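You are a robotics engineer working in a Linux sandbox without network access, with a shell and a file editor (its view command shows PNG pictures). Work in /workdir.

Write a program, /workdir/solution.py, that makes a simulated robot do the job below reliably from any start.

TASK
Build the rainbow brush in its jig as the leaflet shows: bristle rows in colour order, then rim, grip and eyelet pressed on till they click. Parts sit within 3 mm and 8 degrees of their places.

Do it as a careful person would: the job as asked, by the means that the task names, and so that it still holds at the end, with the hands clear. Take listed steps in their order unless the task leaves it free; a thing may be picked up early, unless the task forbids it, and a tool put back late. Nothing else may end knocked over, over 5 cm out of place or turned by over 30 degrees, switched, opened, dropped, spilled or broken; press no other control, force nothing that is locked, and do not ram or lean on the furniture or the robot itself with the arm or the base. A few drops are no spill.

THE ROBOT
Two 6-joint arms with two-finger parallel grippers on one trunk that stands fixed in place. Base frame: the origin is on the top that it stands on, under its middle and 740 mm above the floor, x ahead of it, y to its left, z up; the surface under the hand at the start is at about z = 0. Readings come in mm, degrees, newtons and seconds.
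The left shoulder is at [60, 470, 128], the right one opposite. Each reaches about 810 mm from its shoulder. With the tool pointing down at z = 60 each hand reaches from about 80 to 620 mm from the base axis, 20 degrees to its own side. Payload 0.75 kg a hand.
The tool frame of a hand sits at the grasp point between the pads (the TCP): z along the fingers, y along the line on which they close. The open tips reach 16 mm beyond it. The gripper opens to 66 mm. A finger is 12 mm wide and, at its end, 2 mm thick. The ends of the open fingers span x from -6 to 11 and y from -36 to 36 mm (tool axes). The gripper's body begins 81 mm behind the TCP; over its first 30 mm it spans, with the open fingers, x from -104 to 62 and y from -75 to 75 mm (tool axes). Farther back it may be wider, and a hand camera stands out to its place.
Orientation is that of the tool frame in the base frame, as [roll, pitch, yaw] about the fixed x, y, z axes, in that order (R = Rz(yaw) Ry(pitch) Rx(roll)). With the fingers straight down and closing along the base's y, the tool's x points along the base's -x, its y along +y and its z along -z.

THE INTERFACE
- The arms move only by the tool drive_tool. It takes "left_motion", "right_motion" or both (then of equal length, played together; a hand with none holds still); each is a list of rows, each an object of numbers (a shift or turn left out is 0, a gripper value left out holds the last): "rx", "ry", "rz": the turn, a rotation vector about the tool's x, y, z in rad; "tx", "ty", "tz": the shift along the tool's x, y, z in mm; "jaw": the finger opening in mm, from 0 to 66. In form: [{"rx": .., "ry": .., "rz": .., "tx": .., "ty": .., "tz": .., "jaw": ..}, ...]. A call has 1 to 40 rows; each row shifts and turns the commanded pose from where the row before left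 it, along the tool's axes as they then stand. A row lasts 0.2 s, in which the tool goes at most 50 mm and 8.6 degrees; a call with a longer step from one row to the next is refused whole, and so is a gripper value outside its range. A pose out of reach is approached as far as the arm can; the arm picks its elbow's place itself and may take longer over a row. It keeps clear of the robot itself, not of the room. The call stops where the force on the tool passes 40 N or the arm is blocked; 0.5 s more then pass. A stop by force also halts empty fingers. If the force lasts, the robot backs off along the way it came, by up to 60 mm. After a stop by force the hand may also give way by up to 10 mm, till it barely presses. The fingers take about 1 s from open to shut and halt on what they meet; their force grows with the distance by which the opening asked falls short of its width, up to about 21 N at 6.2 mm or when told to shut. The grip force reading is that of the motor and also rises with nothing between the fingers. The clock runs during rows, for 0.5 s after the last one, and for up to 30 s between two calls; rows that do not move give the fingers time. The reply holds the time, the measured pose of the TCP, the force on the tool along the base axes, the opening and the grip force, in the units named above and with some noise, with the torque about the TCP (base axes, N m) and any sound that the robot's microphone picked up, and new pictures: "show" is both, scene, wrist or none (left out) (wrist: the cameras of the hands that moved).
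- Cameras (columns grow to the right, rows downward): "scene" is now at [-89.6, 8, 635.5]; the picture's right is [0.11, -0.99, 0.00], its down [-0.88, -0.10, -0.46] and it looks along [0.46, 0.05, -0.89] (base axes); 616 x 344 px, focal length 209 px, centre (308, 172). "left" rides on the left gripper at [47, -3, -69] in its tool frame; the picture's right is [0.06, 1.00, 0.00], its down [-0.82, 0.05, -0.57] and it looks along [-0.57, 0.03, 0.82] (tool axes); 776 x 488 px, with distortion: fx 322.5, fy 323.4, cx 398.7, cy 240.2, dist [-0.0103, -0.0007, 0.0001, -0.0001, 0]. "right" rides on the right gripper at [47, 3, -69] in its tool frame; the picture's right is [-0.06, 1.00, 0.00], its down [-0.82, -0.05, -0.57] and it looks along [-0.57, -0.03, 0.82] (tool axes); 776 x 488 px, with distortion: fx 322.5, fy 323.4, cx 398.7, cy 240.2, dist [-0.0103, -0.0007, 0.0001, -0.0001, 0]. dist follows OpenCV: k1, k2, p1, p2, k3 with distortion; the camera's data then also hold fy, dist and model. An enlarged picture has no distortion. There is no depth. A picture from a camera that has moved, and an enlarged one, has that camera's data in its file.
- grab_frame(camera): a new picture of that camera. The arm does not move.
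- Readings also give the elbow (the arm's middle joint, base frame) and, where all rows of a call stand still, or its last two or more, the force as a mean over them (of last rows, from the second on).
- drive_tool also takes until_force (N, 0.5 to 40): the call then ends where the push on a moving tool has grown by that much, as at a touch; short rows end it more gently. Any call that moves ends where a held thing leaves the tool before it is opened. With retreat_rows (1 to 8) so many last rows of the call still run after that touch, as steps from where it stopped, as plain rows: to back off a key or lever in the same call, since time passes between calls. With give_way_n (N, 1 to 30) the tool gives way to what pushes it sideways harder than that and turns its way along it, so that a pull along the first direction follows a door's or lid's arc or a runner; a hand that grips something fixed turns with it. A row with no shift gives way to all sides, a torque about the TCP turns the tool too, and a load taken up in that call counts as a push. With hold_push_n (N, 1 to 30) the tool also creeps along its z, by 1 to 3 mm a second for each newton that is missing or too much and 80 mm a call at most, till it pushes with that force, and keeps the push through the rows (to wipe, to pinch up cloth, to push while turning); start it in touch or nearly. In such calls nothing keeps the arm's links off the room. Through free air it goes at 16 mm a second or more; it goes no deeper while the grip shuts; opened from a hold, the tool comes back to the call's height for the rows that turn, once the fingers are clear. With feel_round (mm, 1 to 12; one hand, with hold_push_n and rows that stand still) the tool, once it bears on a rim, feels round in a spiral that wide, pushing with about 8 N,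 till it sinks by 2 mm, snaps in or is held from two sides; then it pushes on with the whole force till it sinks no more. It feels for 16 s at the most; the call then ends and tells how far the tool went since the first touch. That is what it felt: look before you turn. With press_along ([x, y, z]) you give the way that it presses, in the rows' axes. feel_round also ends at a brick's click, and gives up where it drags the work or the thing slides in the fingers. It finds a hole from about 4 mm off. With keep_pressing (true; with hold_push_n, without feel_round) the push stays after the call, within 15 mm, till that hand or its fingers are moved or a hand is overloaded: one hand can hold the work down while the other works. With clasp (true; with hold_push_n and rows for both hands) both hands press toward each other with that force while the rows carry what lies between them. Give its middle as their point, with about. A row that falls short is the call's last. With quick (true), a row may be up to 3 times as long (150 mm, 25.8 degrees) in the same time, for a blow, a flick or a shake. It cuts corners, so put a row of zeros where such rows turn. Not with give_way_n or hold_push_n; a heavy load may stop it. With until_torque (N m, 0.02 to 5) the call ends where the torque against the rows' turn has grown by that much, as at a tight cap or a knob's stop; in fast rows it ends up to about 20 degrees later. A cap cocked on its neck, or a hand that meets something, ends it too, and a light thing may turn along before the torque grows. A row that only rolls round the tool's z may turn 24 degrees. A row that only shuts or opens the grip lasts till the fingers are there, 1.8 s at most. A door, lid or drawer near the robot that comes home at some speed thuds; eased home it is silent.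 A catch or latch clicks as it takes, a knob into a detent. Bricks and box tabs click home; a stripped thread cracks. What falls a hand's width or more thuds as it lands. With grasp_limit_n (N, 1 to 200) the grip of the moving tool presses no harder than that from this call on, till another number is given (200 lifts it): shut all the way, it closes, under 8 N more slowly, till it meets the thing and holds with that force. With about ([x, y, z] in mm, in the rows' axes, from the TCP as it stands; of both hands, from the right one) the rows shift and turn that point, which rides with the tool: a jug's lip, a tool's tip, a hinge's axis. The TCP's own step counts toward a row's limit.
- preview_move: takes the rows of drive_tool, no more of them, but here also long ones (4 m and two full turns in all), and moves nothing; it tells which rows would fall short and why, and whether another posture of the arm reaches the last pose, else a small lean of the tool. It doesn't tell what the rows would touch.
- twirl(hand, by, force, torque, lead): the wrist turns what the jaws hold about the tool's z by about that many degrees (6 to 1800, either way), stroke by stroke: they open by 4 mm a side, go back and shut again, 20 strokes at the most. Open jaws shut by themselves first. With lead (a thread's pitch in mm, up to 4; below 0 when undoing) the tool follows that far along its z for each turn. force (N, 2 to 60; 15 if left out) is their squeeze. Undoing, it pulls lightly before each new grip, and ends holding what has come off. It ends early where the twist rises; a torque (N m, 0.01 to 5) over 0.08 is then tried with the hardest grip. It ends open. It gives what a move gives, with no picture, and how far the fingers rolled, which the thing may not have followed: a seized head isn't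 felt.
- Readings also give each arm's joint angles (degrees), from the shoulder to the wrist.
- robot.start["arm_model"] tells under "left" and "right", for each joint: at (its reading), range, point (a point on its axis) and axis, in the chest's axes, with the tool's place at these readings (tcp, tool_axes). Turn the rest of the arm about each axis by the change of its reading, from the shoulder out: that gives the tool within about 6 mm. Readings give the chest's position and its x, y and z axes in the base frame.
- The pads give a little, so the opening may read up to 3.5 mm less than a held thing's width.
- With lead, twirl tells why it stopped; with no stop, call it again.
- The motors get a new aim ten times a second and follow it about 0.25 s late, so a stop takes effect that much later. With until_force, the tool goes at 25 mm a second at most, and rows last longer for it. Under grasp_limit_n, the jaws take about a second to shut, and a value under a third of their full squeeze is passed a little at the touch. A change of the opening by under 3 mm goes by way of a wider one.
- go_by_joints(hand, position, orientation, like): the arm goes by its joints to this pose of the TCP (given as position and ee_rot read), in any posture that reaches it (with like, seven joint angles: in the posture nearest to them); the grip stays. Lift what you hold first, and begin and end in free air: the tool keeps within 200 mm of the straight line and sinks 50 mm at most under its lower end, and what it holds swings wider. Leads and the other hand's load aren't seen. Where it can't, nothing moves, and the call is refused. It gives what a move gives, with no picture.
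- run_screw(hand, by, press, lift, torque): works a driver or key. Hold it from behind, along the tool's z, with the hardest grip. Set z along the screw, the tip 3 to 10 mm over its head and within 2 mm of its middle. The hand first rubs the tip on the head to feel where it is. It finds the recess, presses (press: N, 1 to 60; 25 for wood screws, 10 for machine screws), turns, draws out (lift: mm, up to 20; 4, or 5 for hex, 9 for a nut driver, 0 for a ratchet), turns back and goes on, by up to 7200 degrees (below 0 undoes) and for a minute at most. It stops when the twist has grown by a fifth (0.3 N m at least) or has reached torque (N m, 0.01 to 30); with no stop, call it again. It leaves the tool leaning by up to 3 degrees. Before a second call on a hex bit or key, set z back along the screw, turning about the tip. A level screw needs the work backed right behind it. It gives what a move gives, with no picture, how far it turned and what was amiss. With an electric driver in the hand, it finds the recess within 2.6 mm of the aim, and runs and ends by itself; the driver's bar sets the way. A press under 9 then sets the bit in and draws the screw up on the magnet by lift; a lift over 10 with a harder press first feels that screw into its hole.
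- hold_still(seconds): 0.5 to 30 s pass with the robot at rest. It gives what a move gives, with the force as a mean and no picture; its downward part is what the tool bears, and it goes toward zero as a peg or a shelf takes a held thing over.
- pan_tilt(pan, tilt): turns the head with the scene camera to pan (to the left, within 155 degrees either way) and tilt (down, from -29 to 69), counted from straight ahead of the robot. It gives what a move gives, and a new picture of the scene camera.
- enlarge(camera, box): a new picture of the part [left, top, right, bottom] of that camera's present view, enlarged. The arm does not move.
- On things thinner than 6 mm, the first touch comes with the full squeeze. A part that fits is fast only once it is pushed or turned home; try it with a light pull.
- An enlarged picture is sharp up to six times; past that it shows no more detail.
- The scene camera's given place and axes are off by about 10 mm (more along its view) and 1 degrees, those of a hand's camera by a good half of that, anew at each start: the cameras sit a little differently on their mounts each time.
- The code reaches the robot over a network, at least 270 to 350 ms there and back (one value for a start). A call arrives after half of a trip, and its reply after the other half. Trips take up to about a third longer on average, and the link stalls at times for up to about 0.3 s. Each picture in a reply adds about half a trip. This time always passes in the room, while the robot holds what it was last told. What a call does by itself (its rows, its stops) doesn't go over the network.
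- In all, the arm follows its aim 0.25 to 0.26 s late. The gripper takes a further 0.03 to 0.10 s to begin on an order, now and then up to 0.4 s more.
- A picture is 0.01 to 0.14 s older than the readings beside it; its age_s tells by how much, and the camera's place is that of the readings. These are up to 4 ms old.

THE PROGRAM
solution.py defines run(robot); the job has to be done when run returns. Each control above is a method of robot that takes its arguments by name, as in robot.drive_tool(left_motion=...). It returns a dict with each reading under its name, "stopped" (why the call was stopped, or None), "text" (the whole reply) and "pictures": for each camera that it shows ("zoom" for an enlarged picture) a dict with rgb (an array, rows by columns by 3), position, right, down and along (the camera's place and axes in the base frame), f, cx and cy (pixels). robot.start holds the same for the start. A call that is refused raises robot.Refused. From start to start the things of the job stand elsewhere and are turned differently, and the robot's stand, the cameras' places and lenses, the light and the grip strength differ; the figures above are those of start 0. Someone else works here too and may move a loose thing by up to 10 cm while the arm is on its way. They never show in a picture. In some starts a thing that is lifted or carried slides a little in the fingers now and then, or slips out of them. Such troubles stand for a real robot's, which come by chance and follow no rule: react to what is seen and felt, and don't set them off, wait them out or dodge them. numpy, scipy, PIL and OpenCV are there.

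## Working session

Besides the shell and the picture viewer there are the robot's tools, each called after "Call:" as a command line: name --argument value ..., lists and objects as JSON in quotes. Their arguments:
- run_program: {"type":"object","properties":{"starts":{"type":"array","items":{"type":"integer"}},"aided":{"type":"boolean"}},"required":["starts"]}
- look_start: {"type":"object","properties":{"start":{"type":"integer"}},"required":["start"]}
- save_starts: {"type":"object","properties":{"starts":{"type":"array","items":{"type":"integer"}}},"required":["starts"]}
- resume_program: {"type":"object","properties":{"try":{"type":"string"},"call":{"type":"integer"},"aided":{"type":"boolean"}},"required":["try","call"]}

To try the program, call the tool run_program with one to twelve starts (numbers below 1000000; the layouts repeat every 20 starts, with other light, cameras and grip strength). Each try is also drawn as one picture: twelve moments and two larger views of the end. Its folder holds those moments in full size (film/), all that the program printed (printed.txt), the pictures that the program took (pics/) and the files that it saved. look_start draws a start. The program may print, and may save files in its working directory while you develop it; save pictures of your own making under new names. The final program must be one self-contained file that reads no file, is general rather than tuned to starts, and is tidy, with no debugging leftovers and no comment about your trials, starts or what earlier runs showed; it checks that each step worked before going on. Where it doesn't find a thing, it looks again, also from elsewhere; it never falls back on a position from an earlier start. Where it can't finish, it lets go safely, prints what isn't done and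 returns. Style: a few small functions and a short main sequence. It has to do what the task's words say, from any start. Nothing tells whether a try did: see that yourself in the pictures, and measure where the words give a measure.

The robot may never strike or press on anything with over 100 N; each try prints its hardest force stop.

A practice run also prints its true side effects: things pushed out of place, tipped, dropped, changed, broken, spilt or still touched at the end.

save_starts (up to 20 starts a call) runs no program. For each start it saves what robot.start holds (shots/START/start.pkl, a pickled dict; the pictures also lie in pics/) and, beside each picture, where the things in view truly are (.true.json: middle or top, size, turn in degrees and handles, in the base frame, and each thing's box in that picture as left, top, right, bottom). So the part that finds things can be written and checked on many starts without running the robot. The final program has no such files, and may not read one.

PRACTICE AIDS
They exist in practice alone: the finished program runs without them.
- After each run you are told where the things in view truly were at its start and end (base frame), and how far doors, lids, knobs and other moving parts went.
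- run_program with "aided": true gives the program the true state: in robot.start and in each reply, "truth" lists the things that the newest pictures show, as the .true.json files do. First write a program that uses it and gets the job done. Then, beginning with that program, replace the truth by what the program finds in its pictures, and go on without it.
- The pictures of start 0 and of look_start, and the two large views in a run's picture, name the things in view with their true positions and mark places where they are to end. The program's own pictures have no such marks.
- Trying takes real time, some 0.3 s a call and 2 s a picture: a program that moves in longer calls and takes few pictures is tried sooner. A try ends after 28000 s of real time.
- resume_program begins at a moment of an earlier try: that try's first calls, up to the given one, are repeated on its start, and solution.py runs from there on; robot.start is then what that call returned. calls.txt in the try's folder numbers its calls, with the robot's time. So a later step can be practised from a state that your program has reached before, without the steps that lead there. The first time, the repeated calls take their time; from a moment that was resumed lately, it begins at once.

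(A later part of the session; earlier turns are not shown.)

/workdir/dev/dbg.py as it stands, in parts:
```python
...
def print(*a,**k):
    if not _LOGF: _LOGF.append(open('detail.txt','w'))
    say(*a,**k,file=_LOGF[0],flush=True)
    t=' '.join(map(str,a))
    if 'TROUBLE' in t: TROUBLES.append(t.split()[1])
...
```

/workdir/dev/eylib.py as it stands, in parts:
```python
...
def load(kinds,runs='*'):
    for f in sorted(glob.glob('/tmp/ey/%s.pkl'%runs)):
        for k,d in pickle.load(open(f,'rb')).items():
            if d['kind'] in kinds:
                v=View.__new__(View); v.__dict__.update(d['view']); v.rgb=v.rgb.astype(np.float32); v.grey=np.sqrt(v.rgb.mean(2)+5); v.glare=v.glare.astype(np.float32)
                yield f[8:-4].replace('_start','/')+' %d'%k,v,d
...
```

```bash
cd /workdir && cat src/g_work.py
```

```text
# ------------------------------------------------------------------ finding and taking a part

RIGHTING = -38, -33     # the leans of the hand with which a lying part is taken so as to stand it up


def leads(part, bench):
    """Points where a part may be: the last known one, then those of a new survey, then what the hand cameras see."""
    def ranked(found):
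        return [point for point, _ in sorted(found, key=lambda f: 0.25 * bench.visits(f[0]) - f[1])]

    yield from ranked(bench.leads.pop(part, []))[:1]
    bench.survey()
    yield from ranked(bench.leads.pop(part))[:3]
    for x, y in ((500, 330), (250, 330), (250, 100), (500, 100), (30, 160), (-60, 330)):
        for arm in bench.arms:
            bench.call(arm)
            frame = bench.frame_for(arm)
            for view in islice(arm.views_of(np.array([x, y * np.sign(SHOULDERS[arm.side][1]), 0]), 280, 222), 1):
                fits = sightings(bench.view_for(part, bench.prepare(view, frame), frame), part)
                found = [(apply(inv(frame), T[:3, 3]), score) for T, score in fits]
                yield from ranked(f for f in found if f[1] > 0.2 + 0.25 * bench.visits(f[0]))[:2]


def arms_for(part, point, bench):
    """The arms that may get to a point; one that can also fit the part comes first."""
    arms = sorted((arm for arm in bench.arms if bench.distance(arm, point) < FAR + 50), key=lambda arm: bench.distance(arm, point))
    return sorted(arms, key=lambda arm: bench.distance(arm, point) > FAR or not fitting_ways(arm, part))


def find(arm, part, point, bench):
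    """Looks for a part at a point, from up to two sides. Gives its shape, upright or lying, and its pose; or None."""
    frame = bench.frame_for(arm)
    point = apply(frame, point)
    for view in islice(arm.views_of(point, 190, max(100, 0.85 * part.size.max() + 50)), 2):
        view, fits = bench.view_for(part, bench.prepare(view, frame), frame), []
        dump(view, part, point, arm)  # DEBUG
        for fit, doubt in ((fit_standing, 0), (fit_askew, 0.12)):
            for shape in [part] + part.lying:
                if not fits or best(fits)[1] < 0.75:
                    place, share = fit(view, shape, point)
                    fits.append(((shape, place), share - doubt - 0.12 * (shape is not part and part is EYELET)))
        print("  find", ncall(), ['%d %.2f' % (s.topple, sh) for (s, p), sh in fits], tv(best(fits)[0][1]), "tilt %.0f" % tilt_of(best(fits)[0][1]), tr(part.name))  # DEBUG
        if best(fits)[1] > 0.45:
            return best(fits)[0]
    return None


def see_standing(arm, shape, guess):
    """The pose of a part that stands close under the hand."""
    view, fits = arm.look(), [(guess, 0)]
    mark_tape(view)
    mark_glare(view, arm.jig)
    guesses = [inv(view.camera) @ guess @ flat(0, 0, yaw) for yaw in sorted(range(-16, 17, 4), key=abs)]
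    if tilt_of(guess) < 0.5:
        T, share = shape.fit(view, guesses, 60, (5, 5, 3, 0.5, 2 if shape.topple else 0.5, 5))
        fits.append((level(view.camera @ T), share))
    if best(fits)[1] < 0.7:
        T, share = shape.fit(view, [T @ pose(turn=tilt) for tilt in TILTS for T in guesses[:3]], 60, (5,) * 6)
        fits.append((view.camera @ T, share - 0.12 * (len(fits) > 1)))
    if best(fits)[1] < 0.55:
        raise Trouble("the %s is not where it was" % shape.name)
    return best(fits)[0]


def pick(arm, shape, place, grasp, width):
    """Takes a part from above it."""
    for _ in range(4):
        place = see_standing(arm, shape, place)
        off = apply(inv(place), arm.where()[:3, 3]) - grasp[:3, 3]
        if norm(off[:2]) < 2.5 and off[2] < 24 and norm(turn_of(inv(place @ grasp) @ arm.where())) < 3:
            break
        arm.move(place @ raised(grasp, 18))
    arm.grip(width + 14)
    arm.sink_to(place @ grasp)
    held = inv(arm.where()) @ place
    arm.grip(0)
    print("  shut", ncall(), "width %.1f" % width, arm.value("opening"), tv(held @ grasp))  # DEBUG
    if not -5 < arm.value("opening") - width < 3:
        raise Trouble("the fingers have missed the " + shape.name)
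    arm.part, arm.held = shape, pose((0, -(held @ grasp)[1, 3], 0)) @ held


def take(arm, bench, shape, place, lean, hold):
    """Takes a part in a given way. Tells whether the arm could get there."""
    grasp = shape.grasp(lean, hold)
    places = sorted((place @ flat(0, 0, turn) for turn in shape.turns), key=lambda T: abs(joints(arm.side, T @ grasp)[5]))
    places = [T for T in places if bench.is_bare(apply(inv(bench.frame_for(arm)) @ T @ grasp, HAND_BODY))]
    chosen = arm.try_going([T @ raised(grasp, 24) for T in places], below=28)
    if chosen is not None:
        arm.missed.append((lean, hold))
        pick(arm, shape, places[chosen], grasp, hold[3])
        arm.missed = []
    return chosen is not None


def fouling(arm, T, width):
    """How deep the open fingers would reach into the jig or the brush at a pose, in steps of 4 mm."""
    x, y, z = apply(inv(level(arm.jig)) @ T, np.vstack(finger_solids(width + 14, 10))).T
    return max(0, np.max(jig_height(x, y) - z)) // 4


def moving_ways(shape):
    """The ways to take a part that is only to be moved. One that lies is best taken from its top, so as to stand it up."""
    righting = [(lean, shape.holds[0]) for lean in RIGHTING if shape.topple]
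    return righting + [(lean, hold) for lean in (0, 12, -12, 24, -24, 34, -34) for hold in shape.holds]


# ------------------------------------------------------------------ carrying a part

def see_held(arm, view, shape):
    """Measures how the part sits in the fingers, where it may have slid. Tells whether it is seen there."""
    T, share = shape.fit(view, [inv(arm.mount) @ arm.held], 16, (3, 3, 3, 3, 3, 3))
    if share < 0.65:
        guesses = [inv(arm.mount) @ pose((0, 0, dz), (0, turn, 0)) @ arm.held for turn in range(-40, 41, 10) for dz in (-3, 1, 6)]
        T, share = best([(T, share), shape.fit(view, guesses, 50, (5, 5, 5, 4, 8, 4))])
    if share > 0.5:
        arm.held = arm.mount @ T
    return share > 0.5


def carry(arm, places):
    """Carries the held part above the brush's height to the first of the poses that it can get to, and tells which."""
    x, _, z = apply(arm.held, np.vstack(arm.part.solids)).T
    height = 56 + max(0, np.max(z + 0.3 * abs(x)))
    return arm.try_going([T @ inv(arm.held) for T in places], height, 10)


def let_go(arm):
    arm.move(arm.where())
    arm.grip(arm.value("opening") + 14)
    arm.part = arm.held = None
    arm.rise(30)


def stances(arm):
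    """Poses in which the held part may be put down at the origin, with the shape that it then rests in; upright first."""
    shape = arm.part
    turns = [((0, rest.topple + short - shape.topple, 0), rest) for rest in [shape.upright] + shape.upright.lying
             for short in range(0, 30 if shape.endwise else 15, 5)
             if rest.topple + short <= shape.topple and (rest.endwise == shape.endwise or not rest.topple)]
    for turn, rest in turns + [(turn_of(DOWN @ arm.held), shape)]:
        T = pose((0, 0, -apply(pose(turn=turn), np.vstack(shape.solids))[:, 2].min()), turn)
        if apply(T @ inv(arm.held), HAND_BODY)[:, 2].min() > 15:
            yield T, rest


def bare_places(arm, bench, stance, rest):
    """Places on the table that suit this arm for putting its part down, and an arm for taking it further."""
    lands = level(stance @ arm.part.rest @ inv(rest.rest))
    takers = [(other, lands @ rest.grasp(lean, rest.holds[0])) for other in bench.arms
              for lean in ({RIGHTING[0]} if rest.topple else {lean for _, lean in fitting_ways(other, rest)})]
    sizes = 2 * abs(apply(stance, np.vstack(arm.part.solids))).max(0)
    x, y = (np.linspace(-size / 2 - 8, size / 2 + 8, int(size / 15) + 3) for size in sizes[:2])
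    footprint, hand = np.array(np.meshgrid(x, y, 0)).reshape(3, -1).T, stance @ inv(arm.held)
    here, found = apply(inv(bench.frame_for(arm)), arm.where()[:3, 3]), []
    for spot in np.mgrid[-20:520:20, -520:521:20, :1].reshape(3, -1).T:
        if 170 < bench.distance(arm, spot) < FAR and norm(spot) > 80 and bench.is_bare(spot[None]):
            way = norm(spot - here) + 1.5 * norm(spot - bench.jig[:3, 3]) + 300 * bench.visits(spot, 40)
            for T in (flat(*spot[:2], yaw) for yaw in range(0, 360, 30)):
                if bench.is_bare(apply(T, footprint)) and (ease := bench.ease(arm, T @ hand)):
                    both = min(ease, max([bench.ease(other, T @ grasp) for other, grasp in takers], default=0))
                    found.append((T, way - 400 * np.sqrt(both) - 600 * (both > 0) - 20 * ease))
    return [T for T, _ in sorted(found, key=lambda f: f[1])[:30]]


def set_down(arm, bench):
    """Puts the held part on a bare spot, upright if the arm can."""
    shape, frame = arm.part, bench.frame_for(arm)
    for stance, rest in stances(arm):
        places = bare_places(arm, bench, stance, rest)
        chosen = carry(arm, [raised(frame @ T @ stance, 10) for T in places])
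        if chosen is not None:
            see_held(arm, arm.look(), shape)
            arm.move(raised(frame @ places[chosen] @ stance, -1) @ inv(arm.held), 4)
            let_go(arm)
            bench.leads[shape.upright] = [(places[chosen][:3, 3], 1)]
            print("  set down", ncall(), tv(places[chosen]), tv(stance @ shape.rest)[4], tr(shape.name))  # DEBUG
            return
    raise Trouble("there is no place to put the %s down" % shape.name)


# ------------------------------------------------------------------ fitting a part

def entering(part, home, offset, tilt=1):
    """The pose of a part whose leading point lies at this offset from the mouth of its seat."""
    return home @ pose(part.lead + (0, 0, part.depth) + offset, part.tilt * tilt) @ pose(-part.lead)


def fitting_ways(arm, part):
    """The (home, lean) pairs with which this arm can fit the part, best first."""
    ways = []
    for lean in (0, -8, 8) if part is EYELET else (8, 0, 16, 24):
        for turn in (0,) if part in ROWS else part.turns:
            home, grasp = part.home @ flat(0, 0, turn), part.grasp(lean, part.holds[0])
            poses = [arm.jig @ home @ grasp] + [entering(part, arm.jig @ home, (0, 0, dz)) @ grasp for dz in (0, 28)]
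            if all(arm.reaches(T) for T in poses):
                ways.append((abs(joints(arm.side, poses[0])[5]) // 60, len(ways), home, lean))
    return [way[2:] for way in sorted(ways)]


def see_jig(arm, view, fitted):
    view = view.without(fitted, arm.jig)
    T, share = fit_jig(view, inv(view.camera) @ arm.jig, 0, (3, 3, 3, 2, 2, 2))
    if share < 0.6:
        T, share = best([(T, share), fit_jig(view, inv(view.camera) @ arm.jig, 30, (3, 3, 3, 2, 2, 2))])
    if share < 0.5:
        raise Trouble("the brush is not seen in its jig")
    arm.jig = view.camera @ T


def see_hole(view, jig):
    """The shift of the eyelet's hole from where it is drawn, since the brush has some play in its jig."""
    rim = oval(5.3, 5.3, 20, n=60, at=(HOLE, 0))
    edges = rim, np.cross((0, 0, 1), rim - (HOLE, 0, 0))
    T, share = refine(view, inv(view.camera) @ jig, lambda _: edges, grey_steps(view, np.ones(60)), (2, 2, *[0.01] * 4), (9, 6, 4, 3))
    print("  hole %.2f" % share, tv(inv(jig) @ view.camera @ T))  # DEBUG
    return inv(jig) @ view.camera @ T if share > 0.5 else np.eye(4)


def clicked(arm):
    return max(arm.heard.rfind("snap"), arm.heard.rfind("click")) > arm.heard.rfind("pop")


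def press(arm, T, forces):
    """Presses down at a pose, harder and harder, till there is a click."""
    for force in forces:
        if not clicked(arm):
            arm.follow([T], [np.array([0, 0, -force])])
            print("  press", force, tv(inv(T) @ arm.where())[:3], arm.value("force"), arm.heard)  # DEBUG


class Fitting:
    """The way of the held part into its seat."""

    def __init__(self, arm, home, fitted):
        self.arm, self.part, self.home, self.fitted = arm, arm.part, home, fitted

    def hand(self, offset, dz, tilt=1):
        return entering(self.part, self.arm.jig @ self.home, offset + np.array([0, 0, dz]), tilt) @ inv(self.arm.held)

    def lead(self):
        """Where the leading point is, from the mouth of the seat."""
        place = inv(self.arm.jig @ self.home) @ self.arm.where() @ self.arm.held
        return apply(place, self.part.lead) - self.part.lead - (0, 0, self.part.depth)

    def look(self, shape):
        view = self.arm.look()
        if not see_held(self.arm, view, shape):
            raise Trouble("the %s is not in the fingers as it should be" % shape.name)
        view.hide(inv(self.arm.mount) @ self.arm.held, shape.solids)
        see_jig(self.arm, view, self.fitted)
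        return view

    def line_up(self):
        self.look(self.part)
        for dz in (6, 4, 4, 4):
            self.arm.move(self.hand(self.part.slack, dz), 6)
            self.look(self.part)
            print("  hover", ncall(), self.lead() - self.part.slack, "held", tv(DOWN @ self.arm.held))  # DEBUG
            if norm((self.lead() - self.part.slack)[:2]) < 1.5:
                break

    def tilt_in(self):
        """Sets the leading edge into the seat, pushes it to the wall, and levels the part on the way down."""
        arm, slack = self.arm, self.part.slack
        push, steps = -(arm.jig @ self.home)[:3, :3] @ np.sign(slack), np.linspace(0, 1, 5)[1:]
        arm.move(self.hand(slack, -1.5), 3)
        print("  dip", self.lead(), arm.value("force"), tr(self.part.name))  # DEBUG
        arm.follow([self.hand(slack / 2, -2.5), self.hand(0, -3), self.hand(0, -4)], [push, push * 1.8, push * 1.8])
        print("  push", self.lead(), arm.value("force"), tr(self.part.name))  # DEBUG
        arm.follow([self.hand(0, -4 - (self.part.depth - 3) * s, 1 - s) for s in steps], [push * 1.8 * (1 - s) for s in steps])
        print("  level", self.lead(), arm.value("force"), arm.heard, tr(self.part.name, "brush body"))  # DEBUG

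    def attempt(self):
        """Tells whether the part has gone into its seat."""
        arm, part = self.arm, self.part
        self.line_up()
        self.tilt_in()
        if part.span and self.lead()[2] < -1:
            press(arm, self.hand(0, -part.depth, 0), (4, 8) if part is EYELET else (5, 10, 15))
        if clicked(arm):
            return True
        self.look(part.seated())
        print("  seen", self.lead(), tr(part.name))  # DEBUG
        return self.lead()[2] < -part.depth / 2

    def do(self):
        if carry(self.arm, [entering(self.part, self.arm.jig @ self.home, self.part.slack + (0, 0, 26))]) is None:
            raise Trouble("there is no free path to the seat of the " + self.part.name)
        if self.part is EYELET:
            self.home = see_hole(self.look(EYELET), self.arm.jig) @ self.home
        for _ in range(4):
            if self.attempt():
                return let_go(self.arm)
            print("  MISS", self.part.name, ncall())  # DEBUG
            self.arm.move(self.arm.where())
            self.arm.rise(14 - self.lead()[2], step=5)
        raise Trouble("the %s does not go into its seat" % self.part.name)


def see_seated(arm, parts, fitted):
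    """How far from their homes some parts sit; None for one that is not seen there."""
    view, offs = arm.look(), []
    see_jig(arm, view, fitted + parts)
    for part in parts:
        T, share = part.seated().fit(view, [inv(view.camera) @ arm.jig @ part.home], 16, (2, 2, 2, 2, 2, 2))
        off = inv(arm.jig @ part.home) @ view.camera @ T
        print("  home?", ncall(), "%.2f" % share, tv(off), tr(part.name, "brush body"))  # DEBUG
        offs.append(off if share > 0.5 else None)
    return offs


def in_seat(part, off):
    """Whether a part sits in its seat. One that has yet to click may stand proud and aslant."""
    height, tilt = (5 + part.depth, 20) if part.span else (5, 7)
    return off is not None and norm(off[:2, 3]) < 3 + part.size[0] / 60 and abs(off[2, 3]) < height and tilt_of(off) < tilt


def press_on_top(arm, part, home):
    """Presses a part that sits in its seat home with the fingertips."""
    tops = [arm.jig @ home @ pose((0, 0, part.size[2]), (0, lean, 0)) @ DOWN for lean in (0, 8, 16, 24)]
    top = tops[arm.go([raised(T, 12) for T in tops], 0, 12, jaw=part.span)]
    arm.sink_to(raised(top, 2))
    press(arm, top, (5, 10, 15, 20, 25))
    arm.move(arm.where())
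    arm.rise(26)


def finish(arm, part, home, fitted):
    """Tells whether a part that has just been let go is home. One that has yet to click is pressed on."""
    if clicked(arm):
        return True
    arm.grip(66)
    seated = in_seat(part, see_seated(arm, [part], fitted)[0])
    if seated and part.span:
        print("  PRESS ON TOP", part.name, ncall())  # DEBUG
        press_on_top(arm, part, home)
        return clicked(arm)
    return seated


def check_rows(bench):
    """Looks along the fitted rows, and notes as loose those that have been knocked out of their slots."""
    arm = next(arm for arm in bench.arms[::-1] if arm.measured)
    bench.call(arm)
    head = apply(arm.jig, (HEAD, 0, 30))
    arm.go([arm.facing(head, yaw_of(arm.jig) + side * turn, 150, lean)
            for turn in (90, 105, 75, 125, 55) for lean in (0, -12, 12) for side in (-1, 1)], jaw=66)
    offs = see_seated(arm, bench.fitted, [])
    bench.fitted = [row for row, off in zip(bench.fitted, offs) if in_seat(row, off)]
    if len(bench.fitted) < len(offs): print("  TROUBLE rows out", [p.name for p in bench.loose()])  # DEBUG


# ------------------------------------------------------------------ the job

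def fetch(part, bench):
    """Finds a part and takes it. Gives the arm, and the home for the part as it is held, if that arm can fit it so."""
    for point in leads(part, bench):
        bench.visited.append(point)
        for arm in arms_for(part, point, bench):
            bench.call(arm)
            found = find(arm, part, point, bench)
            if found is None:
                continue
            shape, place = found
            ways = [(lean, part.holds[0], home) for home, lean in fitting_ways(arm, part)[:6] if shape is part]
            ways += [(lean, hold, None) for lean, hold in moving_ways(shape)]
            ways.sort(key=lambda way: arm.missed.count(way[:2]) + fouling(arm, place @ shape.grasp(*way[:2]), way[1][3]))
            for lean, hold, home in ways:
                if home is None or arm.can_be_at(arm.jig @ home @ part.grasp(lean, hold)):
                    if take(arm, bench, shape, place, lean, hold):
                        return arm, home
    raise Trouble("the %s is not found where an arm can take it" % part.name)


def advance(part, bench):
    """Fits a part, or else moves it to where it can be taken better."""
    arm, home = fetch(part, bench)
    if home is None:
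        return set_down(arm, bench)
    Fitting(arm, home, bench.fitted).do()
    if not finish(arm, part, home, bench.fitted):
        bench.leads[part] = [(apply(bench.jig @ part.home, (0, 0, part.depth / 2)), 1)]
        raise Trouble("the %s is not home" % part.name)
    bench.tick_off(part)


def make_safe(bench):
    """Gets the hands free and into the clear."""
    for arm in bench.arms:
        if arm.part:
            arm.send([{}] * 3)
        if arm.part and arm.value("opening") > 3 and not clicked(arm):
            arm.rise(15)
            set_down(arm, bench)
        elif arm.part or arm.stopped or arm.where()[2, 3] < 45:
            let_go(arm)


def build(bench):
    """Fits the parts in their order. The rows are looked over after any trouble, and before the rim locks them in."""
    goes, unsure = Counter(), False
    while bench.loose():
        part = bench.loose()[0]
        if not goes[part]: print("==", part.name, ncall()); ckpt(part.name.split()[0 if part in ROWS else 1], b=bench)  # DEBUG
        goes[part] += 1
        if goes[part] > 12:
            raise Trouble("the %s could not be fitted" % part.name)
        try:
            make_safe(bench)
            if any(map(clicked, bench.arms)):
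                bench.tick_off(part)
                continue
            if unsure and bench.fitted and RIM not in bench.fitted:
                check_rows(bench)
            part, unsure = bench.loose()[0], False
            advance(part, bench)
            unsure = part in ROWS and bench.loose()[0] is RIM
        except Exception as trouble:
            print("Trying the %s again: %s" % (part.name, trouble))
            print("  TROUBLE", ncall(), tr(part.name)); odd(trouble)  # DEBUG
            unsure = True


def give_up_parts(bench):
    """Lowers what is still held till it touches, and lets it go."""
    for arm in bench.arms:
        if arm.part:
            arm.send([{"tz": 5}] * int(np.clip(arm.where()[2, 3] / 5, 1, 40)), until_force=8)
            let_go(arm)


def attempt(bench, *steps):
    """Takes the steps one after the other, up to the first that fails."""
    try:
        for step in steps:
            step(bench)
    except Exception as trouble:
        print("Stopped:", trouble)
        odd(trouble)  # DEBUG


def run(robot):
    bench = Bench(robot)
    attempt(bench, Bench.set_up, build)
    attempt(bench, make_safe)
    attempt(bench, give_up_parts, Bench.park)
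    missing = [part.name for part in bench.loose()]
    print("Not fitted: " + ", ".join(missing) if missing else "The brush is built.")
    say("fitted", len(bench.fitted), "calls", ncall())  # DEBUG
```

```bash
cd /workdir && cat dev/dbg.py dev/x_common.py dev/e27.py dev/lib.py dev/dumpj.py dev/ed.py dev/fits.py; ls /tmp/sj | head -20; ls /tmp/sj | wc -l
```

```text
import pickle, base64, sys, time
LOG=[]; TROUBLES=[]
say=print; _LOGF=[]
def print(*a,**k):
    if not _LOGF: _LOGF.append(open('detail.txt','w'))
    say(*a,**k,file=_LOGF[0],flush=True)
    t=' '.join(map(str,a))
    if 'TROUBLE' in t: TROUBLES.append(t.split()[1])
def strip(r):
    r=dict(r)
    if 'pictures' in r: r['pictures']={k:{a:b for a,b in v.items() if a!='rgb'} for k,v in r['pictures'].items()}
    return r
def heard(r): return [l for l in r['text'].split('\n') if not l.startswith(('left_','right_','time_s','chest','head','right joints','left joints'))]
class Rec:
    def __init__(s, robot): s.r=robot; s.start=robot.start; s.Refused=robot.Refused; LOG.append(('start',{},strip(robot.start)))
    def __getattr__(s,n):
        f=getattr(s.r,n)
        def g(**k):
            r=f(**k); LOG.append((n,k,strip(r)))
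            if n in('drive_tool','go_by_joints','hold_still') and (r['stopped'] or 'sound' in r or 'heard' in r['text']): print('  #%d'%ncall(),r['stopped'],heard(r))
            return r
        return g
BASE=[0]
def ncall(): return BASE[0]+len(LOG)-1
def ckpt(tag,**objs):
    class P(pickle.Pickler):
        def persistent_id(s,o):
            if isinstance(o,Rec): return 'robot'
            if isinstance(o,np.ndarray) and o.size>200000: return 'big'
            if type(o).__name__ in('Part','Eyelet') and o in PARTS: return o.name
            if isinstance(o,type) and o.__name__ in('Arm','Bench','Job'): return 'class '+o.__name__
    P(open('ck_%s.pkl'%tag,'wb'),protocol=4).dump((ncall(),objs)); print('CKPT',tag,ncall())
def restore(robot):
    import io
    class U(pickle.Unpickler):
        def persistent_load(s,p): return robot if p=='robot' else None if p=='big' else globals()[p[6:]] if p.startswith('class ') else [q for q in PARTS if q.name==p][0]
    BASE[0],d=U(io.BytesIO(base64.b64decode(STATE))).load()
    return d
def tv(T): return np.r_[T[:3,3],turn_of(T)].round(1)
def show(a,tag=''):
    print(tag,'#%d'%ncall(),'t',a.reply['time_s'],'tips',a.where()[:3,3].round(1),'F',a.value('force'),'o',a.value('opening'),a.value('gripper_force'),a.reply['stopped'] or '',heard(a.reply))
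def save(view,name,*items):
    im=np.clip(view.rgb[...,::-1],0,255).astype(np.uint8).copy()
    for T,P in items:
        if isinstance(P,list): P=view.silhouette(T,P)[0]
        if isinstance(P,Part): P=P.outline(view,T)[0]
        if not len(P): continue
        uv=view.project(apply(T,P))
        for (u,v),s in zip(uv,view.sees(uv)):
            if s: cv2.circle(im,(int(u*16),int(v*16)),10,(0,255,255),-1,cv2.LINE_AA,4)
    cv2.imwrite('o%03d_%s.jpg'%(ncall(),name),im)
def truth(name):
    for n,k,r in LOG[::-1]:
        for t in r.get('truth') or []:
            if t['name']==name: return t
def tr(*names): return [(t['centre'],t['yaw'],t['tilt']) if t else None for t in map(truth,names)]
def tpose(t): return flat(t['centre'][0],t['centre'][1],t['yaw'])
final_run=globals().get('run')
def odd(e):
    if not isinstance(e,Trouble):
        import traceback; print(traceback.format_exc()); say('ODD',ncall(),repr(e)[:150],traceback.extract_tb(e.__traceback__)[-1][1:3])
def run(robot):
    np.set_printoptions(suppress=True,linewidth=200,precision=2)
    try: main(Rec(robot))
    except Exception as e:
        import traceback; print(traceback.format_exc().replace(': the',':the')); say('CRASH',repr(e)[:150],traceback.extract_tb(e.__traceback__)[-1][1:3])
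    finally: say('troubles',' '.join(TROUBLES)); pickle.dump(LOG,open('log.pkl','wb'))
def dump(v,p,point,arm):
    t=truth(p.name)
    pickle.dump(dict(rgb=np.clip(v.rgb,0,255).astype(np.uint8),f=v.f,centre=v.centre,camera=v.camera,hidden=v.hidden,part=p.name,point=point,jig=arm.jig,truth=t,body=truth('brush body')),open('f%04d.pkl'%ncall(),'wb')) if t and (t['tilt']>3 or DUMPALL[0]) else 0
DUMPALL=[False]
P={p.name.split()[0 if 'row' in p.name else 1]:p for p in PARTS}
_fj=fit_jig; _FP={c:c.fit for c in(Part,Eyelet)}
def small(v): return v.f>500 and v.camera[2,3]>450
def fit_part(p,v,*a,**k):
    T,sh=_FP[type(p)](p,v,*a,**k)
    if not small(v):
        save(v,'p%s'%(p.topple or ''),(T,p)); print(' #%d'%ncall(),p.name.split()[0],p.topple or '','%.2f'%sh,tv(v.camera@T))
        if KEEP(p): pickle.dump(dict(rgb=np.clip(v.rgb,0,255).astype(np.uint8),f=v.f,centre=v.centre,camera=v.camera,hidden=v.hidden,part=p.name,topple=p.topple,args=a,T=T,share=sh,truth=truth(p.name),body=truth('brush body')),open('k%03d_%d.pkl'%(ncall(),p.topple),'wb'))
    return T,sh
Part.fit=Eyelet.fit=fit_part
KEEP=lambda p: False
def fit_jig(v,*a,**k):
    T,sh=_fj(v,*a,**k); save(v,'j',(T,JIG_EDGES[0])); print(' #%d'%ncall(),'jig %.2f'%sh,tv(v.camera@T)); return T,sh
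main=final_run
import glob,pickle,json,os,sys
exec(''.join(open(f).read() for f in sorted(glob.glob('/workdir/src/[a-g]_*.py'))))
exec(open('/workdir/dev/dbg.py').read())
del print
np.set_printoptions(suppress=True,linewidth=200,precision=2)
def pic(path):
    j=json.load(open(path[:-4]+'.json')); j['rgb']=cv2.imread(path)[...,::-1]; return j
def zooms(d):
    """call number -> picture file"""
    L=pickle.load(open(d+'/log.pkl','rb')); calls=[i for i,(n,k,r) in enumerate(L) if n=='enlarge']
    return dict(zip(calls,sorted(glob.glob(d+'/pics/*zoom.png')))),L
PN={p.name:p for p in PARTS}
def kept(f):
    d=pickle.load(open(f,'rb')); v=View.__new__(View); v.__dict__.update(d); v.rgb=v.rgb.astype(np.float32); v.grey=np.sqrt(v.rgb.mean(2)+5); v.part=PN[v.part]; v.glare=0*v.grey; return v
def bench_of(f):
    global STATE
    STATE=base64.b64encode(open(f,'rb').read()); return restore(None)['b']
_Z={}
def view_at(run,call,b):
    """the hand camera's view of a call, with its arm"""
    if run not in _Z: _Z[run]=zooms(run)
    Z,L=_Z[run]; arm=[a for a in b.arms if a.side==L[call][1]['camera']][0]
    arm.reply=[r for n,k,r in L[:call] if arm.side+'_opening' in r][-1]
    p=dict(L[call][2]['pictures']['zoom'],rgb=cv2.imread(Z[call])[...,::-1])
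    class R: enlarge=staticmethod(lambda **k: {'pictures':{'zoom':p}})
    arm.robot=R; LOG[:]=L[:call+1]; BASE[0]=0
    return arm.look(),arm
exec(open('/workdir/dev/lib.py').read()); exec(open('/workdir/dev/replay.py').read())
os.makedirs('/tmp/sj',exist_ok=True)
for d in sys.argv[1:]:
    hook='''
save=lambda *a,**k:0
_sj=see_jig; _sh=see_held
def keep(tag,arm,v,**k):
    pickle.dump(dict(rgb=np.clip(v.rgb,0,255).astype(np.uint8),f=v.f,centre=v.centre,camera=v.camera,hidden=v.hidden.copy(),part=(arm.part or RIM).name,holding=bool(arm.part),jig=arm.jig,mount=arm.mount,held=arm.held,side=arm.side,body=truth('brush body'),truth=truth((arm.part or RIM).name),**k),open('/tmp/sj/%%s_%s_%%04d.pkl'%%(tag,ncall()),'wb'))
def see_jig(arm,v,fitted):
    keep('j',arm,v,fitted=[p.name for p in fitted]); _sj(arm,v,fitted)
def see_held(arm,v,shape):
    if shape.name==RIM.name: keep('h',arm,v)
    return _sh(arm,v,shape)
_cal=calibrate
def calibrate(arm):
    _cal(arm); pickle.dump(arm.jig,open('/tmp/sj/cal_%s_%%s.pk'%%arm.side,'wb'))
class Done(BaseException): pass
'''%(d[-3:],d[-3:])
    class Done(BaseException): pass
    replay(d,hook,700)
def edit(p,*pairs):
    s=open(p).read()
    for a,b in pairs:
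        assert s.count(a)==1,(p,s.count(a),a)
        s=s.replace(a,b)
    open(p,'w').write(s)
def cut(p,a,b,new):
    s=open(p).read(); i=s.index(a); j=s.index(b,i+1) if b else len(s)
    open(p,'w').write(s[:i]+new+s[j:])
# fits.py part runs... : one line for each attempt at a seat
import sys,re,numpy as np
num=lambda s:[float(x) for x in re.findall(r'-?\d+\.?\d*(?:e-?\d+)?',s)]
def attempts(d):
    part=None; cur=None; out=[]; jig=[]; ps=[]
    for l in open(d+'/detail.txt'):
        w=l.split()
        if not w: continue
        if w[0]=='==': part=' '.join(w[1:-1])
        elif w[0]=='shut': jig=[]; ps=[]
        elif len(w)>2 and w[1]=='jig': jig.append(float(w[2]))
        elif w[0][0]=='#' and len(w)>3 and re.match(r'[01]\.\d\d$',w[2]): ps.append(float(w[2]))
        elif w[0]=='hover': v=num(l); hov=(int(v[0]),v[1:4],v[4:10])
        elif w[0]=='dip': cur=dict(run=d[5:],part=part,call=hov[0],hover=hov[1],held=hov[2],dip=num(l)[:3],jig=jig,ps=ps,press=0,miss=False,top=False,click=False); out.append(cur); jig=[]; ps=[]
        elif w[0] in('push','level'): cur[w[0]]=num(l)[:3]; cur['click']|='snap' in l or 'click' in l; cur[w[0]+'T']=num(l)[6:11]
        elif w[0]=='press' and cur: cur['press']=int(w[1]); cur['click']|='snap' in l or 'click' in l
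        elif w[0]=='MISS': cur['miss']=True
        elif w[0]=='PRESS': cur['top']=True
    return out
if __name__=='__main__':
    f=lambda v:' '.join('%4.1f'%x for x in v)
    for d in sys.argv[2:]:
        for a in attempts(d):
            if sys.argv[1] in a['part'] or (sys.argv[1]=='MISS' and a['miss']):
                print(a['run'][:3],a['run'][-3:],a['part'][:4],a['call'],'held',f(a['held'][:3:2]),'%3.0f'%a['held'][4],'|',f(a['hover'][:2]),'|',f(a['dip']),'|',f(a.get('push',[])),'|',f(a.get('level',[])),'P%d'%a['press'],'MISS'*a['miss']+'TOP'*a['top'],'c'*a['click'],'j%.2f p%.2f'%(min(a['jig']),min(a['ps'])))
cal_138_left.pk
cal_138_right.pk
cal_139_left.pk
cal_139_right.pk
cal_140_right.pk
cal_141_left.pk
cal_141_right.pk
cal_142_left.pk
cal_142_right.pk
cal_144_left.pk
cal_144_right.pk
cal_145_left.pk
cal_145_right.pk
cal_149_left.pk
cal_149_right.pk
cal_150_left.pk
cal_150_right.pk
cal_151_right.pk
cal_152_left.pk
cal_152_right.pk
593
```

```bash
cd /workdir && ls /tmp/sj | grep -E '_140_|_151_' | tr '\n' ' '; grep -n "== brush rim" runs/044_start140/detail.txt; awk '/== brush rim/{f=1} f' runs/044_start140/detail.txt | head -70 | cut -c1-220
```

```text
cal_140_right.pk cal_151_right.pk j_140_0051.pkl j_140_0053.pkl j_140_0057.pkl j_140_0062.pkl j_140_0081.pkl j_140_0083.pkl j_151_0051.pkl j_151_0053.pkl j_151_0055.pkl j_151_0059.pkl j_151_0064.pkl j_151_0083.pkl 194:== brush rim 382
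== brush rim 382
CKPT rim 382
 #388 jig 0.80 [379.8 -95.   -0.8  -0.3   1.2 -90.5]
 #388 red  0.85 [ 379.6 -107.2   14.6   -1.3    0.4  -90.3]
  home? 388 0.85 [ 0.1 -0.4  0.5 -0.1 -1.2  0.2] [([371.0, -98.0, 29.0], -89.0, 0), ([370.0, -87.0, 16.0], -89.0, 0)]
 #388 orange  0.92 [ 379.5 -121.3   14.2   -0.7    0.7  -90.6]
  home? 388 0.92 [ 0.1 -0.4  0.3  0.  -0.6 -0.1] [([371.0, -113.0, 29.0], -89.0, 0), ([370.0, -87.0, 16.0], -89.0, 0)]
 #388 yellow  0.75 [ 379.2 -135.4   14.8   -1.5   -0.5  -90.3]
  home? 388 0.75 [ 0.3 -0.5  1.   0.3 -1.9  0.2] [([371.0, -126.0, 29.0], -89.0, 0), ([370.0, -87.0, 16.0], -89.0, 0)]
 #388 green  0.74 [ 379.1 -148.2   14.8    0.7    2.1  -90.7]
  home? 388 0.74 [-0.9 -0.5  1.2  0.1  1.1 -0.2] [([371.0, -141.0, 29.0], 90.0, 0), ([370.0, -87.0, 16.0], -89.0, 0)]
 #388 teal  0.88 [ 379.1 -162.6   14.     0.1    1.3  -91.1]
  home? 388 0.88 [-0.5 -0.4  0.5  0.2  0.2 -0.6] [([371.0, -155.0, 29.0], 90.0, 0), ([370.0, -87.0, 16.0], -89.0, 0)]
 #388 blue  0.88 [ 379.1 -176.7   14.    -0.6    1.3  -91.2]
  home? 388 0.88 [-0.4 -0.3  0.6 -0.3 -0.2 -0.7] [([372.0, -169.0, 29.0], 90.0, 0), ([370.0, -87.0, 16.0], -89.0, 0)]
 #388 purple  0.87 [ 379.8 -190.7   13.5    0.7    1.1  -90.8]
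  home? 388 0.87 [-0.4  0.6  0.3  0.7  0.5 -0.3] [([372.0, -183.0, 29.0], -90.0, 0), ([370.0, -87.0, 16.0], -89.0, 0)]
 #394 brush  0.98 [ 139.5 -337.3   -3.    -0.2   -0.4  132.5]
  find 394 ['0 0.98'] [ 139.5 -337.3   -3.     0.     0.   132.5] tilt 0 [([134.0, -335.0, 5.0], 134.0, 0)]
 #420 brush  0.94 [ 134.3 -338.4   -1.9    0.4    0.1  -47.8]
 #422 brush  0.99 [ 134.1 -338.1   -2.     0.4   -0.3  -47.6]
  shut 426 width 11.0 10.6 [-0.9 -0.8 -0.6  0.4 -0.2 -0.4]
 #430 brush  0.93 [ 275.8 -157.9    9.3    0.4   -0.5  -89. ]
  set down 434 [ 280. -160.    0.   -0.   -0.  -90.] 0.0 [([272.0, -155.0, 5.0], 92.0, 0)]
 #443 brush  0.95 [ 279.8 -159.5   -1.    -0.3   -0.2   90.6]
  find 443 ['0 0.95'] [ 279.8 -159.5   -1.     0.     0.    90.6] tilt 0 [([272.0, -155.0, 5.0], 92.0, 0)]
 #448 brush  0.99 [ 277.5 -159.     0.4    0.1   -0.3  -89.5]
  shut 452 width 58.0 57.3 [-0.5  0.1  0.2  0.1 -0.2 -0. ]
 #456 brush  0.87 [ 381.1 -151.2   50.5    0.2    3.1  -90.5]
 #456 jig 0.43 [378.6 -94.4  -0.5  -0.4   1.1 -89.2]
 #456 jig 0.27 [ 384.1 -113.2   -1.4   -0.1    1.3  -90.1]
Trying the brush rim again: the brush is not seen in its jig
  TROUBLE 456 [([376.0, -146.0, 55.0], 91.0, 3)]
 #462 brush  0.98 [ 237.3 -118.4    9.7   -0.2   -0.2  120.3]
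  set down 466 [ 240. -120.    0.    0.    0.  120.] 0.0 [([229.0, -108.0, 5.0], -58.0, 0)]
 #472 jig 0.83 [379.7 -95.1  -0.5  -0.1   1.5 -90.4]
 #472 red  0.84 [ 379.6 -107.6   14.8   -1.1    0.4  -90.2]
  home? 472 0.84 [ 0.2 -0.3  0.5  0.  -1.4  0.1] [([371.0, -98.0, 29.0], -89.0, 0), ([370.0, -87.0, 16.0], -89.0, 0)]
 #472 orange  0.95 [ 379.5 -121.5   14.4   -0.5    0.8  -90.5]
  home? 472 0.95 [ 0.2 -0.3  0.3  0.2 -0.8 -0.1] [([371.0, -113.0, 29.0], -89.0, 0), ([370.0, -87.0, 16.0], -89.0, 0)]
 #472 yellow  0.86 [ 379.1 -135.8   14.9   -2.    -0.2  -90.4]
  home? 472 0.86 [ 0.4 -0.6  1.1 -0.1 -2.3 -0.1] [([371.0, -126.0, 29.0], -89.0, 0), ([370.0, -87.0, 16.0], -89.0, 0)]
 #472 green  0.73 [ 379.1 -148.9   14.8    0.8    1.9  -89.5]
  home? 472 0.73 [-0.4 -0.5  1.2  0.3  0.8  0.9] [([371.0, -141.0, 29.0], 90.0, 0), ([370.0, -87.0, 16.0], -89.0, 0)]
 #472 teal  0.94 [ 379.1 -162.9   14.     0.     1.5  -91. ]
  home? 472 0.94 [-0.5 -0.4  0.5  0.1  0.  -0.6] [([371.0, -155.0, 29.0], 90.0, 0), ([370.0, -87.0, 16.0], -89.0, 0)]
 #472 blue  0.85 [ 379.1 -177.    13.7   -0.7    1.5  -91.1]
  home? 472 0.85 [-0.4 -0.3  0.5 -0.4 -0.4 -0.7] [([372.0, -169.0, 29.0], 90.0, 0), ([370.0, -87.0, 16.0], -89.0, 0)]
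 #472 purple  0.92 [ 380.1 -191.    13.2    1.     1.   -90.8]
  home? 472 0.92 [-0.3  0.8  0.2  1.1  0.3 -0.4] [([372.0, -183.0, 29.0], -90.0, 0), ([370.0, -87.0, 16.0], -89.0, 0)]
 #478 brush  0.97 [ 237.1 -112.3   -0.9   -0.3   -0.4  120.4]
  find 478 ['0 0.97'] [ 237.1 -112.3   -0.9    0.     0.   120.4] tilt 0 [([229.0, -108.0, 5.0], -58.0, 0)]
 #483 brush  0.99 [ 233.7 -112.4    0.3    0.1   -0.3  -59.9]
 #485 brush  1.00 [ 233.5 -112.4    0.5    0.1   -0.3  -59.9]
  shut 489 width 58.0 57.3 [-0.8 -0.1 -1.2  0.  -0.2 -0.1]
 #493 brush  0.91 [ 382.4 -151.1   50.8    0.3    3.   -90.2]
 #493 jig 0.34 [379.1 -95.3  -0.3  -0.5   1.2 -88.9]
 #493 jig 0.34 [ 383.  -108.    -4.     0.4    1.6  -91.4]
Trying the brush rim again: the brush is not seen in its jig
  TROUBLE 493 [([377.0, -146.0, 55.0], -89.0, 3)]
  #498 stopped in row 29 (right hand): the held thing left the tool; the commanded pose is now the measured one ['stopped in row 29 (right hand): the held thing left the tool; the commanded pose is now the measured one']
Trying the brush rim again: the right arm was stopped in row 29 (right hand): the held thing left the tool; the commanded pose is now the measured one
  TROUBLE 498 [([232.0, 6.0, 5.0], 2.0, 0)]
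 #509 jig 0.83 [379.7 -95.2  -0.2  -0.    1.6 -90.3]
 #509 red  0.83 [ 379.6 -107.5   15.    -1.1    0.4  -90.2]
  home? 509 0.83 [ 0.1 -0.3  0.4  0.  -1.4  0.1] [([371.0, -98.0, 29.0], -89.0, 0), ([370.0, -87.0, 16.0], -89.0, 0)]
 #509 orange  0.97 [ 379.5 -121.5   14.5   -0.6    0.8  -90.6]
  home? 509 0.97 [ 0.  -0.3  0.1  0.1 -0.8 -0.2] [([371.0, -113.0, 29.0], -89.0, 0), ([370.0, -87.0, 16.0], -89.0, 0)]
 #509 yellow  0.80 [ 379.3 -134.6   14.8    0.     1.2  -90.7]
  home? 509 0.80 [-0.8 -0.4  0.6  0.3 -0.2 -0.3] [([371.0, -126.0, 29.0], -89.0, 0), ([370.0, -87.0, 16.0], -89.0, 0)]
```

```bash
cd /workdir && awk '/== brush rim/{f=1} f' runs/044_start151/detail.txt | head -70 | cut -c1-220; cat dev/replay.py
```

```text
== brush rim 381
CKPT rim 381
 #387 jig 0.86 [181.2 -84.8  -0.6  -0.7   0.9 -89.7]
 #387 red  0.92 [181.4 -97.2  14.8  -0.8   1.1 -89.3]
  home? 387 0.92 [ 0.3 -0.1  0.4 -0.2  0.   0.4] [([171.0, -98.0, 29.0], 90.0, 0), ([171.0, -86.0, 16.0], -90.0, 0)]
 #387 orange  0.97 [ 181.4 -111.2   14.9   -0.8    1.4  -89.3]
  home? 387 0.97 [ 0.3 -0.2  0.5 -0.4  0.2  0.5] [([171.0, -112.0, 29.0], 90.0, 0), ([171.0, -86.0, 16.0], -90.0, 0)]
 #387 yellow  0.86 [ 181.3 -125.3   15.3   -1.2    0.3  -89.3]
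  home? 387 0.86 [ 0.4 -0.3  1.   0.  -0.7  0.4] [([171.0, -126.0, 29.0], 91.0, 0), ([171.0, -86.0, 16.0], -90.0, 0)]
 #387 green  0.73 [ 181.6 -138.5   15.5    1.3    1.5  -87.6]
  home? 387 0.73 [-0.4 -0.1  1.2  0.9  1.6  2.2] [([171.0, -140.0, 29.0], -90.0, 0), ([171.0, -86.0, 16.0], -90.0, 0)]
 #387 teal  0.89 [ 181.6 -152.3   15.2   -1.     1.   -89.6]
  home? 387 0.89 [-0.5 -0.2  0.9 -0.2 -0.1  0.1] [([171.0, -153.0, 29.0], -90.0, 0), ([171.0, -86.0, 16.0], -90.0, 0)]
 #387 blue  0.87 [ 181.8 -166.4   14.9   -1.5    0.9  -89.9]
  home? 387 0.87 [-0.5 -0.   0.7 -0.5 -0.5 -0.2] [([172.0, -167.0, 29.0], 90.0, 0), ([171.0, -86.0, 16.0], -90.0, 0)]
 #387 purple  0.90 [ 182.2 -180.4   14.3   -0.9    0.6  -89.7]
  home? 387 0.90 [-0.5  0.3  0.2  0.1 -0.4  0. ] [([172.0, -181.0, 29.0], 90.0, 0), ([171.0, -86.0, 16.0], -90.0, 0)]
 #399 brush  0.83 [ -50.4 -359.3   -1.1    0.1    0.   106.6]
  find 399 ['0 0.83'] [ -50.4 -359.3   -1.1    0.     0.   106.6] tilt 0 [([-60.0, -361.0, 5.0], 106.0, 0)]
 #413 brush  0.93 [ -47.8 -363.2    0.6    0.2   -0.1  106.6]
 #415 brush  0.92 [ -47.6 -363.5    0.4    0.3   -0.1  106.6]
  shut 419 width 58.0 57.4 [ 0.3  0.2 -0.5  0.1  0.   0.1]
 #424 brush  0.15 [ 182.3 -139.6   51.7   -0.5    4.2  -90. ]
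 #424 brush  0.53 [ 184.1 -141.5   53.3  -14.8   -9.9  -88.9]
 #424 jig 0.88 [180.4 -83.4  -0.3  -0.4   0.1 -89.6]
 #426 brush  0.80 [ 182.8 -138.5   28.9   -0.3    3.3  -89.1]
 #426 jig 0.96 [179.8 -83.5  -0.5  -0.7   0.  -90. ]
  hover 426 [0.36 1.4  2.61] held [  2.   -0.6  -1.3  -0.2 -32.7   0.1]
  dip [ 0.94  2.41 -1.96] [-1.1, -5.3, 3.1] [([174.0, -138.0, 28.0], -90.0, 2)]
  push [-1.87 -2.04 -2.88] [2.7, -1.6, 7.5] [([169.0, -135.0, 27.0], -89.0, 3)]
  level [-3.58 -1.01 -1.72] [-1.6, -5.0, 7.4]  [([170.0, -134.0, 27.0], -89.0, 2), ([170.0, -86.0, 16.0], -90.0, 0)]
  press 5 [-3.7  0.6 -0.9] [-1.6, 1.9, 13.7] 
  press 10 [-3.5  0.4 -1. ] [-1.1, 3.2, 19.9] 
  press 15 [-3.   0.3 -1.4] [-1.6, 2.5, 23.6] 
 #433 brush  0.77 [ 180.3 -135.3   22.6   -1.5   -2.2  -88.9]
 #433 jig 0.96 [180.1 -84.5  -0.3   0.   -0.6 -90. ]
  seen [-2.98  0.62  0.44] [([170.0, -135.0, 26.0], -89.0, 2)]
  MISS brush rim 433
 #436 brush  0.85 [ 181.2 -134.8   39.1   -0.9   -2.1  -89.1]
 #436 jig 0.82 [179.6 -83.9  -0.5  -0.5   0.  -90. ]
 #438 brush  0.22 [ 181.7 -138.9   32.    -0.7    2.1  -89.4]
 #438 brush  0.33 [ 181.7 -145.6   34.7   -7.8   -7.9  -83.4]
Trying the brush rim again: the brush rim is not in the fingers as it should be
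  TROUBLE 438 [([172.0, -139.0, 35.0], -90.0, 9)]
 #444 brush  0.42 [  34.2 -157.9   10.5    1.7    0.1  179.6]
 #444 brush  0.32 [  33.2 -157.9   10.6    1.5    0.9  179.5]
  set down 448 [  20. -160.    0.    0.    0.  180.] 0.0 [([22.0, -157.0, 5.0], 179.0, 0)]
 #454 jig 0.85 [181.2 -85.7  -0.9  -0.2   0.7 -89.4]
 #454 red  0.84 [181.2 -98.1  14.7  -1.    0.6 -89.2]
  home? 454 0.84 [ 0.3 -0.4  0.7 -0.4 -0.5  0.2] [([171.0, -99.0, 29.0], 90.0, 0), ([170.0, -87.0, 16.0], -90.0, 0)]
 #454 orange  0.90 [ 181.2 -112.2   14.8   -0.9    0.8  -89.4]
  home? 454 0.90 [ 0.4 -0.4  0.8 -0.5 -0.3 -0. ] [([171.0, -113.0, 29.0], 90.0, 0), ([170.0, -87.0, 16.0], -90.0, 0)]
 #454 yellow  0.76 [ 181.5 -126.3   14.7   -0.9   -0.4  -89.4]
  home? 454 0.76 [ 0.5 -0.3  0.8  0.3 -1.1 -0. ] [([171.0, -127.0, 29.0], 90.0, 0), ([170.0, -87.0, 16.0], -90.0, 0)]
 #454 green  0.67 [ 181.3 -139.6   16.    -0.1    0.3  -91. ]
  home? 454 0.67 [-0.2 -0.7  2.2  0.3 -0.2 -1.6] [([171.0, -141.0, 29.0], -90.0, 0), ([170.0, -87.0, 16.0], -90.0, 0)]
 #454 teal  0.92 [ 182.4 -153.3   14.7    0.2    0.6  -89.3]
  home? 454 0.92 [-0.5  0.3  1.   0.4  0.2  0.1] [([171.0, -154.0, 29.0], -90.0, 0), ([170.0, -87.0, 16.0], -90.0, 0)]
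 #454 blue  0.88 [ 182.4 -167.5   14.3   -0.6    0.7  -89.6]
  home? 454 0.88 [-0.3  0.1  0.7 -0.2 -0.3 -0.2] [([171.0, -168.0, 29.0], 90.0, 0), ([170.0, -87.0, 16.0], -90.0, 0)]
 #454 purple  0.96 [ 182.3 -181.6   13.9    0.2    0.7  -89.5]
  home? 454 0.96 [-0.2 -0.1  0.3  0.3  0.3 -0.1] [([171.0, -182.0, 29.0], 90.0, 0), ([170.0, -87.0, 16.0], -90.0, 0)]
 #460 brush  0.99 [  32.5 -154.5   -0.3    0.4   -0.1   -0.4]
  find 460 ['0 0.99'] [  32.5 -154.5   -0.3    0.     0.    -0.4] tilt 0 [([22.0, -157.0, 5.0], 179.0, 0)]
 #465 brush  0.01 [  32.7 -155.    -0.2   -0.     0.    -1.4]
 #465 brush  0.04 [  17.9 -150.7    7.2    0.6   27.5   -4.3]
Trying the brush rim again: the brush rim is not where it was
  TROUBLE 465 [([-73.0, -139.0, 5.0], 180.0, 0)]
 #474 jig 0.86 [181.6 -85.6  -1.5   0.1   0.  -89.8]
 #474 red  0.89 [182.4 -97.9  14.1   0.   -0.9 -89.6]
# exec after lib: a robot that replays the log of a run
class Done(Exception): pass
class Replay:
    class Refused(Exception): pass
    def __init__(s,d,stop=10**9):
        s.L=pickle.load(open(d+'/log.pkl','rb')); s.k=0; s.stop=stop
        s.files={c:sorted(glob.glob(d+'/pics/*_%s.png'%c)) for c in('zoom','scene','left','right')}
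        s.start=s.fill(s.L[0][2])
    def fill(s,r):
        r=dict(r)
        if 'pictures' in r: r['pictures']={c:dict(p,rgb=cv2.imread(s.files[c].pop(0))[...,::-1].copy()) for c,p in r['pictures'].items()}
        return r
    def __getattr__(s,n):
        def g(**k):
            s.k+=1
            if s.k>=min(len(s.L),s.stop+1): raise Done()
            assert s.L[s.k][0]==n,(s.k,n,s.L[s.k][0])
            return s.fill(s.L[s.k][2])
        return g
def replay(d,hook='',stop=10**9):
    """runs the run's own solution.py on its log; hook is code executed before"""
    g={'__name__':'x'}; d=os.path.abspath(d); exec(open(d+'/solution.py').read(),g); exec(hook,g)
    os.makedirs('/tmp/rp',exist_ok=True); old=os.getcwd(); os.chdir('/tmp/rp')
    try: g['run'](Replay(d,stop))
    except Done: pass
    finally: os.chdir(old)
    return g
```

```bash
cd /workdir && for s in 140 151 138; do ls runs/044_start$s/pics | grep -c zoom.png; python3 - <<EOF
import pickle
L=pickle.load(open('runs/044_start$s/log.pkl','rb')); print(sum(n=='enlarge' for n,k,r in L), len(L))
EOF
done; ls runs/044_start140/pics | head -20; ls runs/044_start140/pics | tail -5; ls runs/044_start140/ | grep -E "o4[5-9]|o5[4-9]" | tr '\n' ' '
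```

```text
399
399 2178
380
380 1940
127
127 639
000_left.json
000_left.png
000_right.json
000_right.png
000_scene.json
000_scene.png
004_scene.json
004_scene.png
005_zoom.json
005_zoom.png
006_zoom.json
006_zoom.png
007_zoom.json
007_zoom.png
008_zoom.json
008_zoom.png
009_zoom.json
009_zoom.png
010_zoom.json
010_zoom.png
997_zoom.png
998_zoom.json
998_zoom.png
999_zoom.json
999_zoom.png
o456_j.jpg o456_p.jpg o462_p.jpg o472_j.jpg o472_p.jpg o478_p.jpg o483_p.jpg o485_p.jpg o493_j.jpg o493_p.jpg o542_j.jpg o542_p.jpg o548_p.jpg o558_j.jpg o558_p.jpg o564_p.jpg o569_p.jpg o577_j.jpg o577_p.jpg o583_p.jpg o593_j.jpg o593_p.jpg o599_p.jpg 
```

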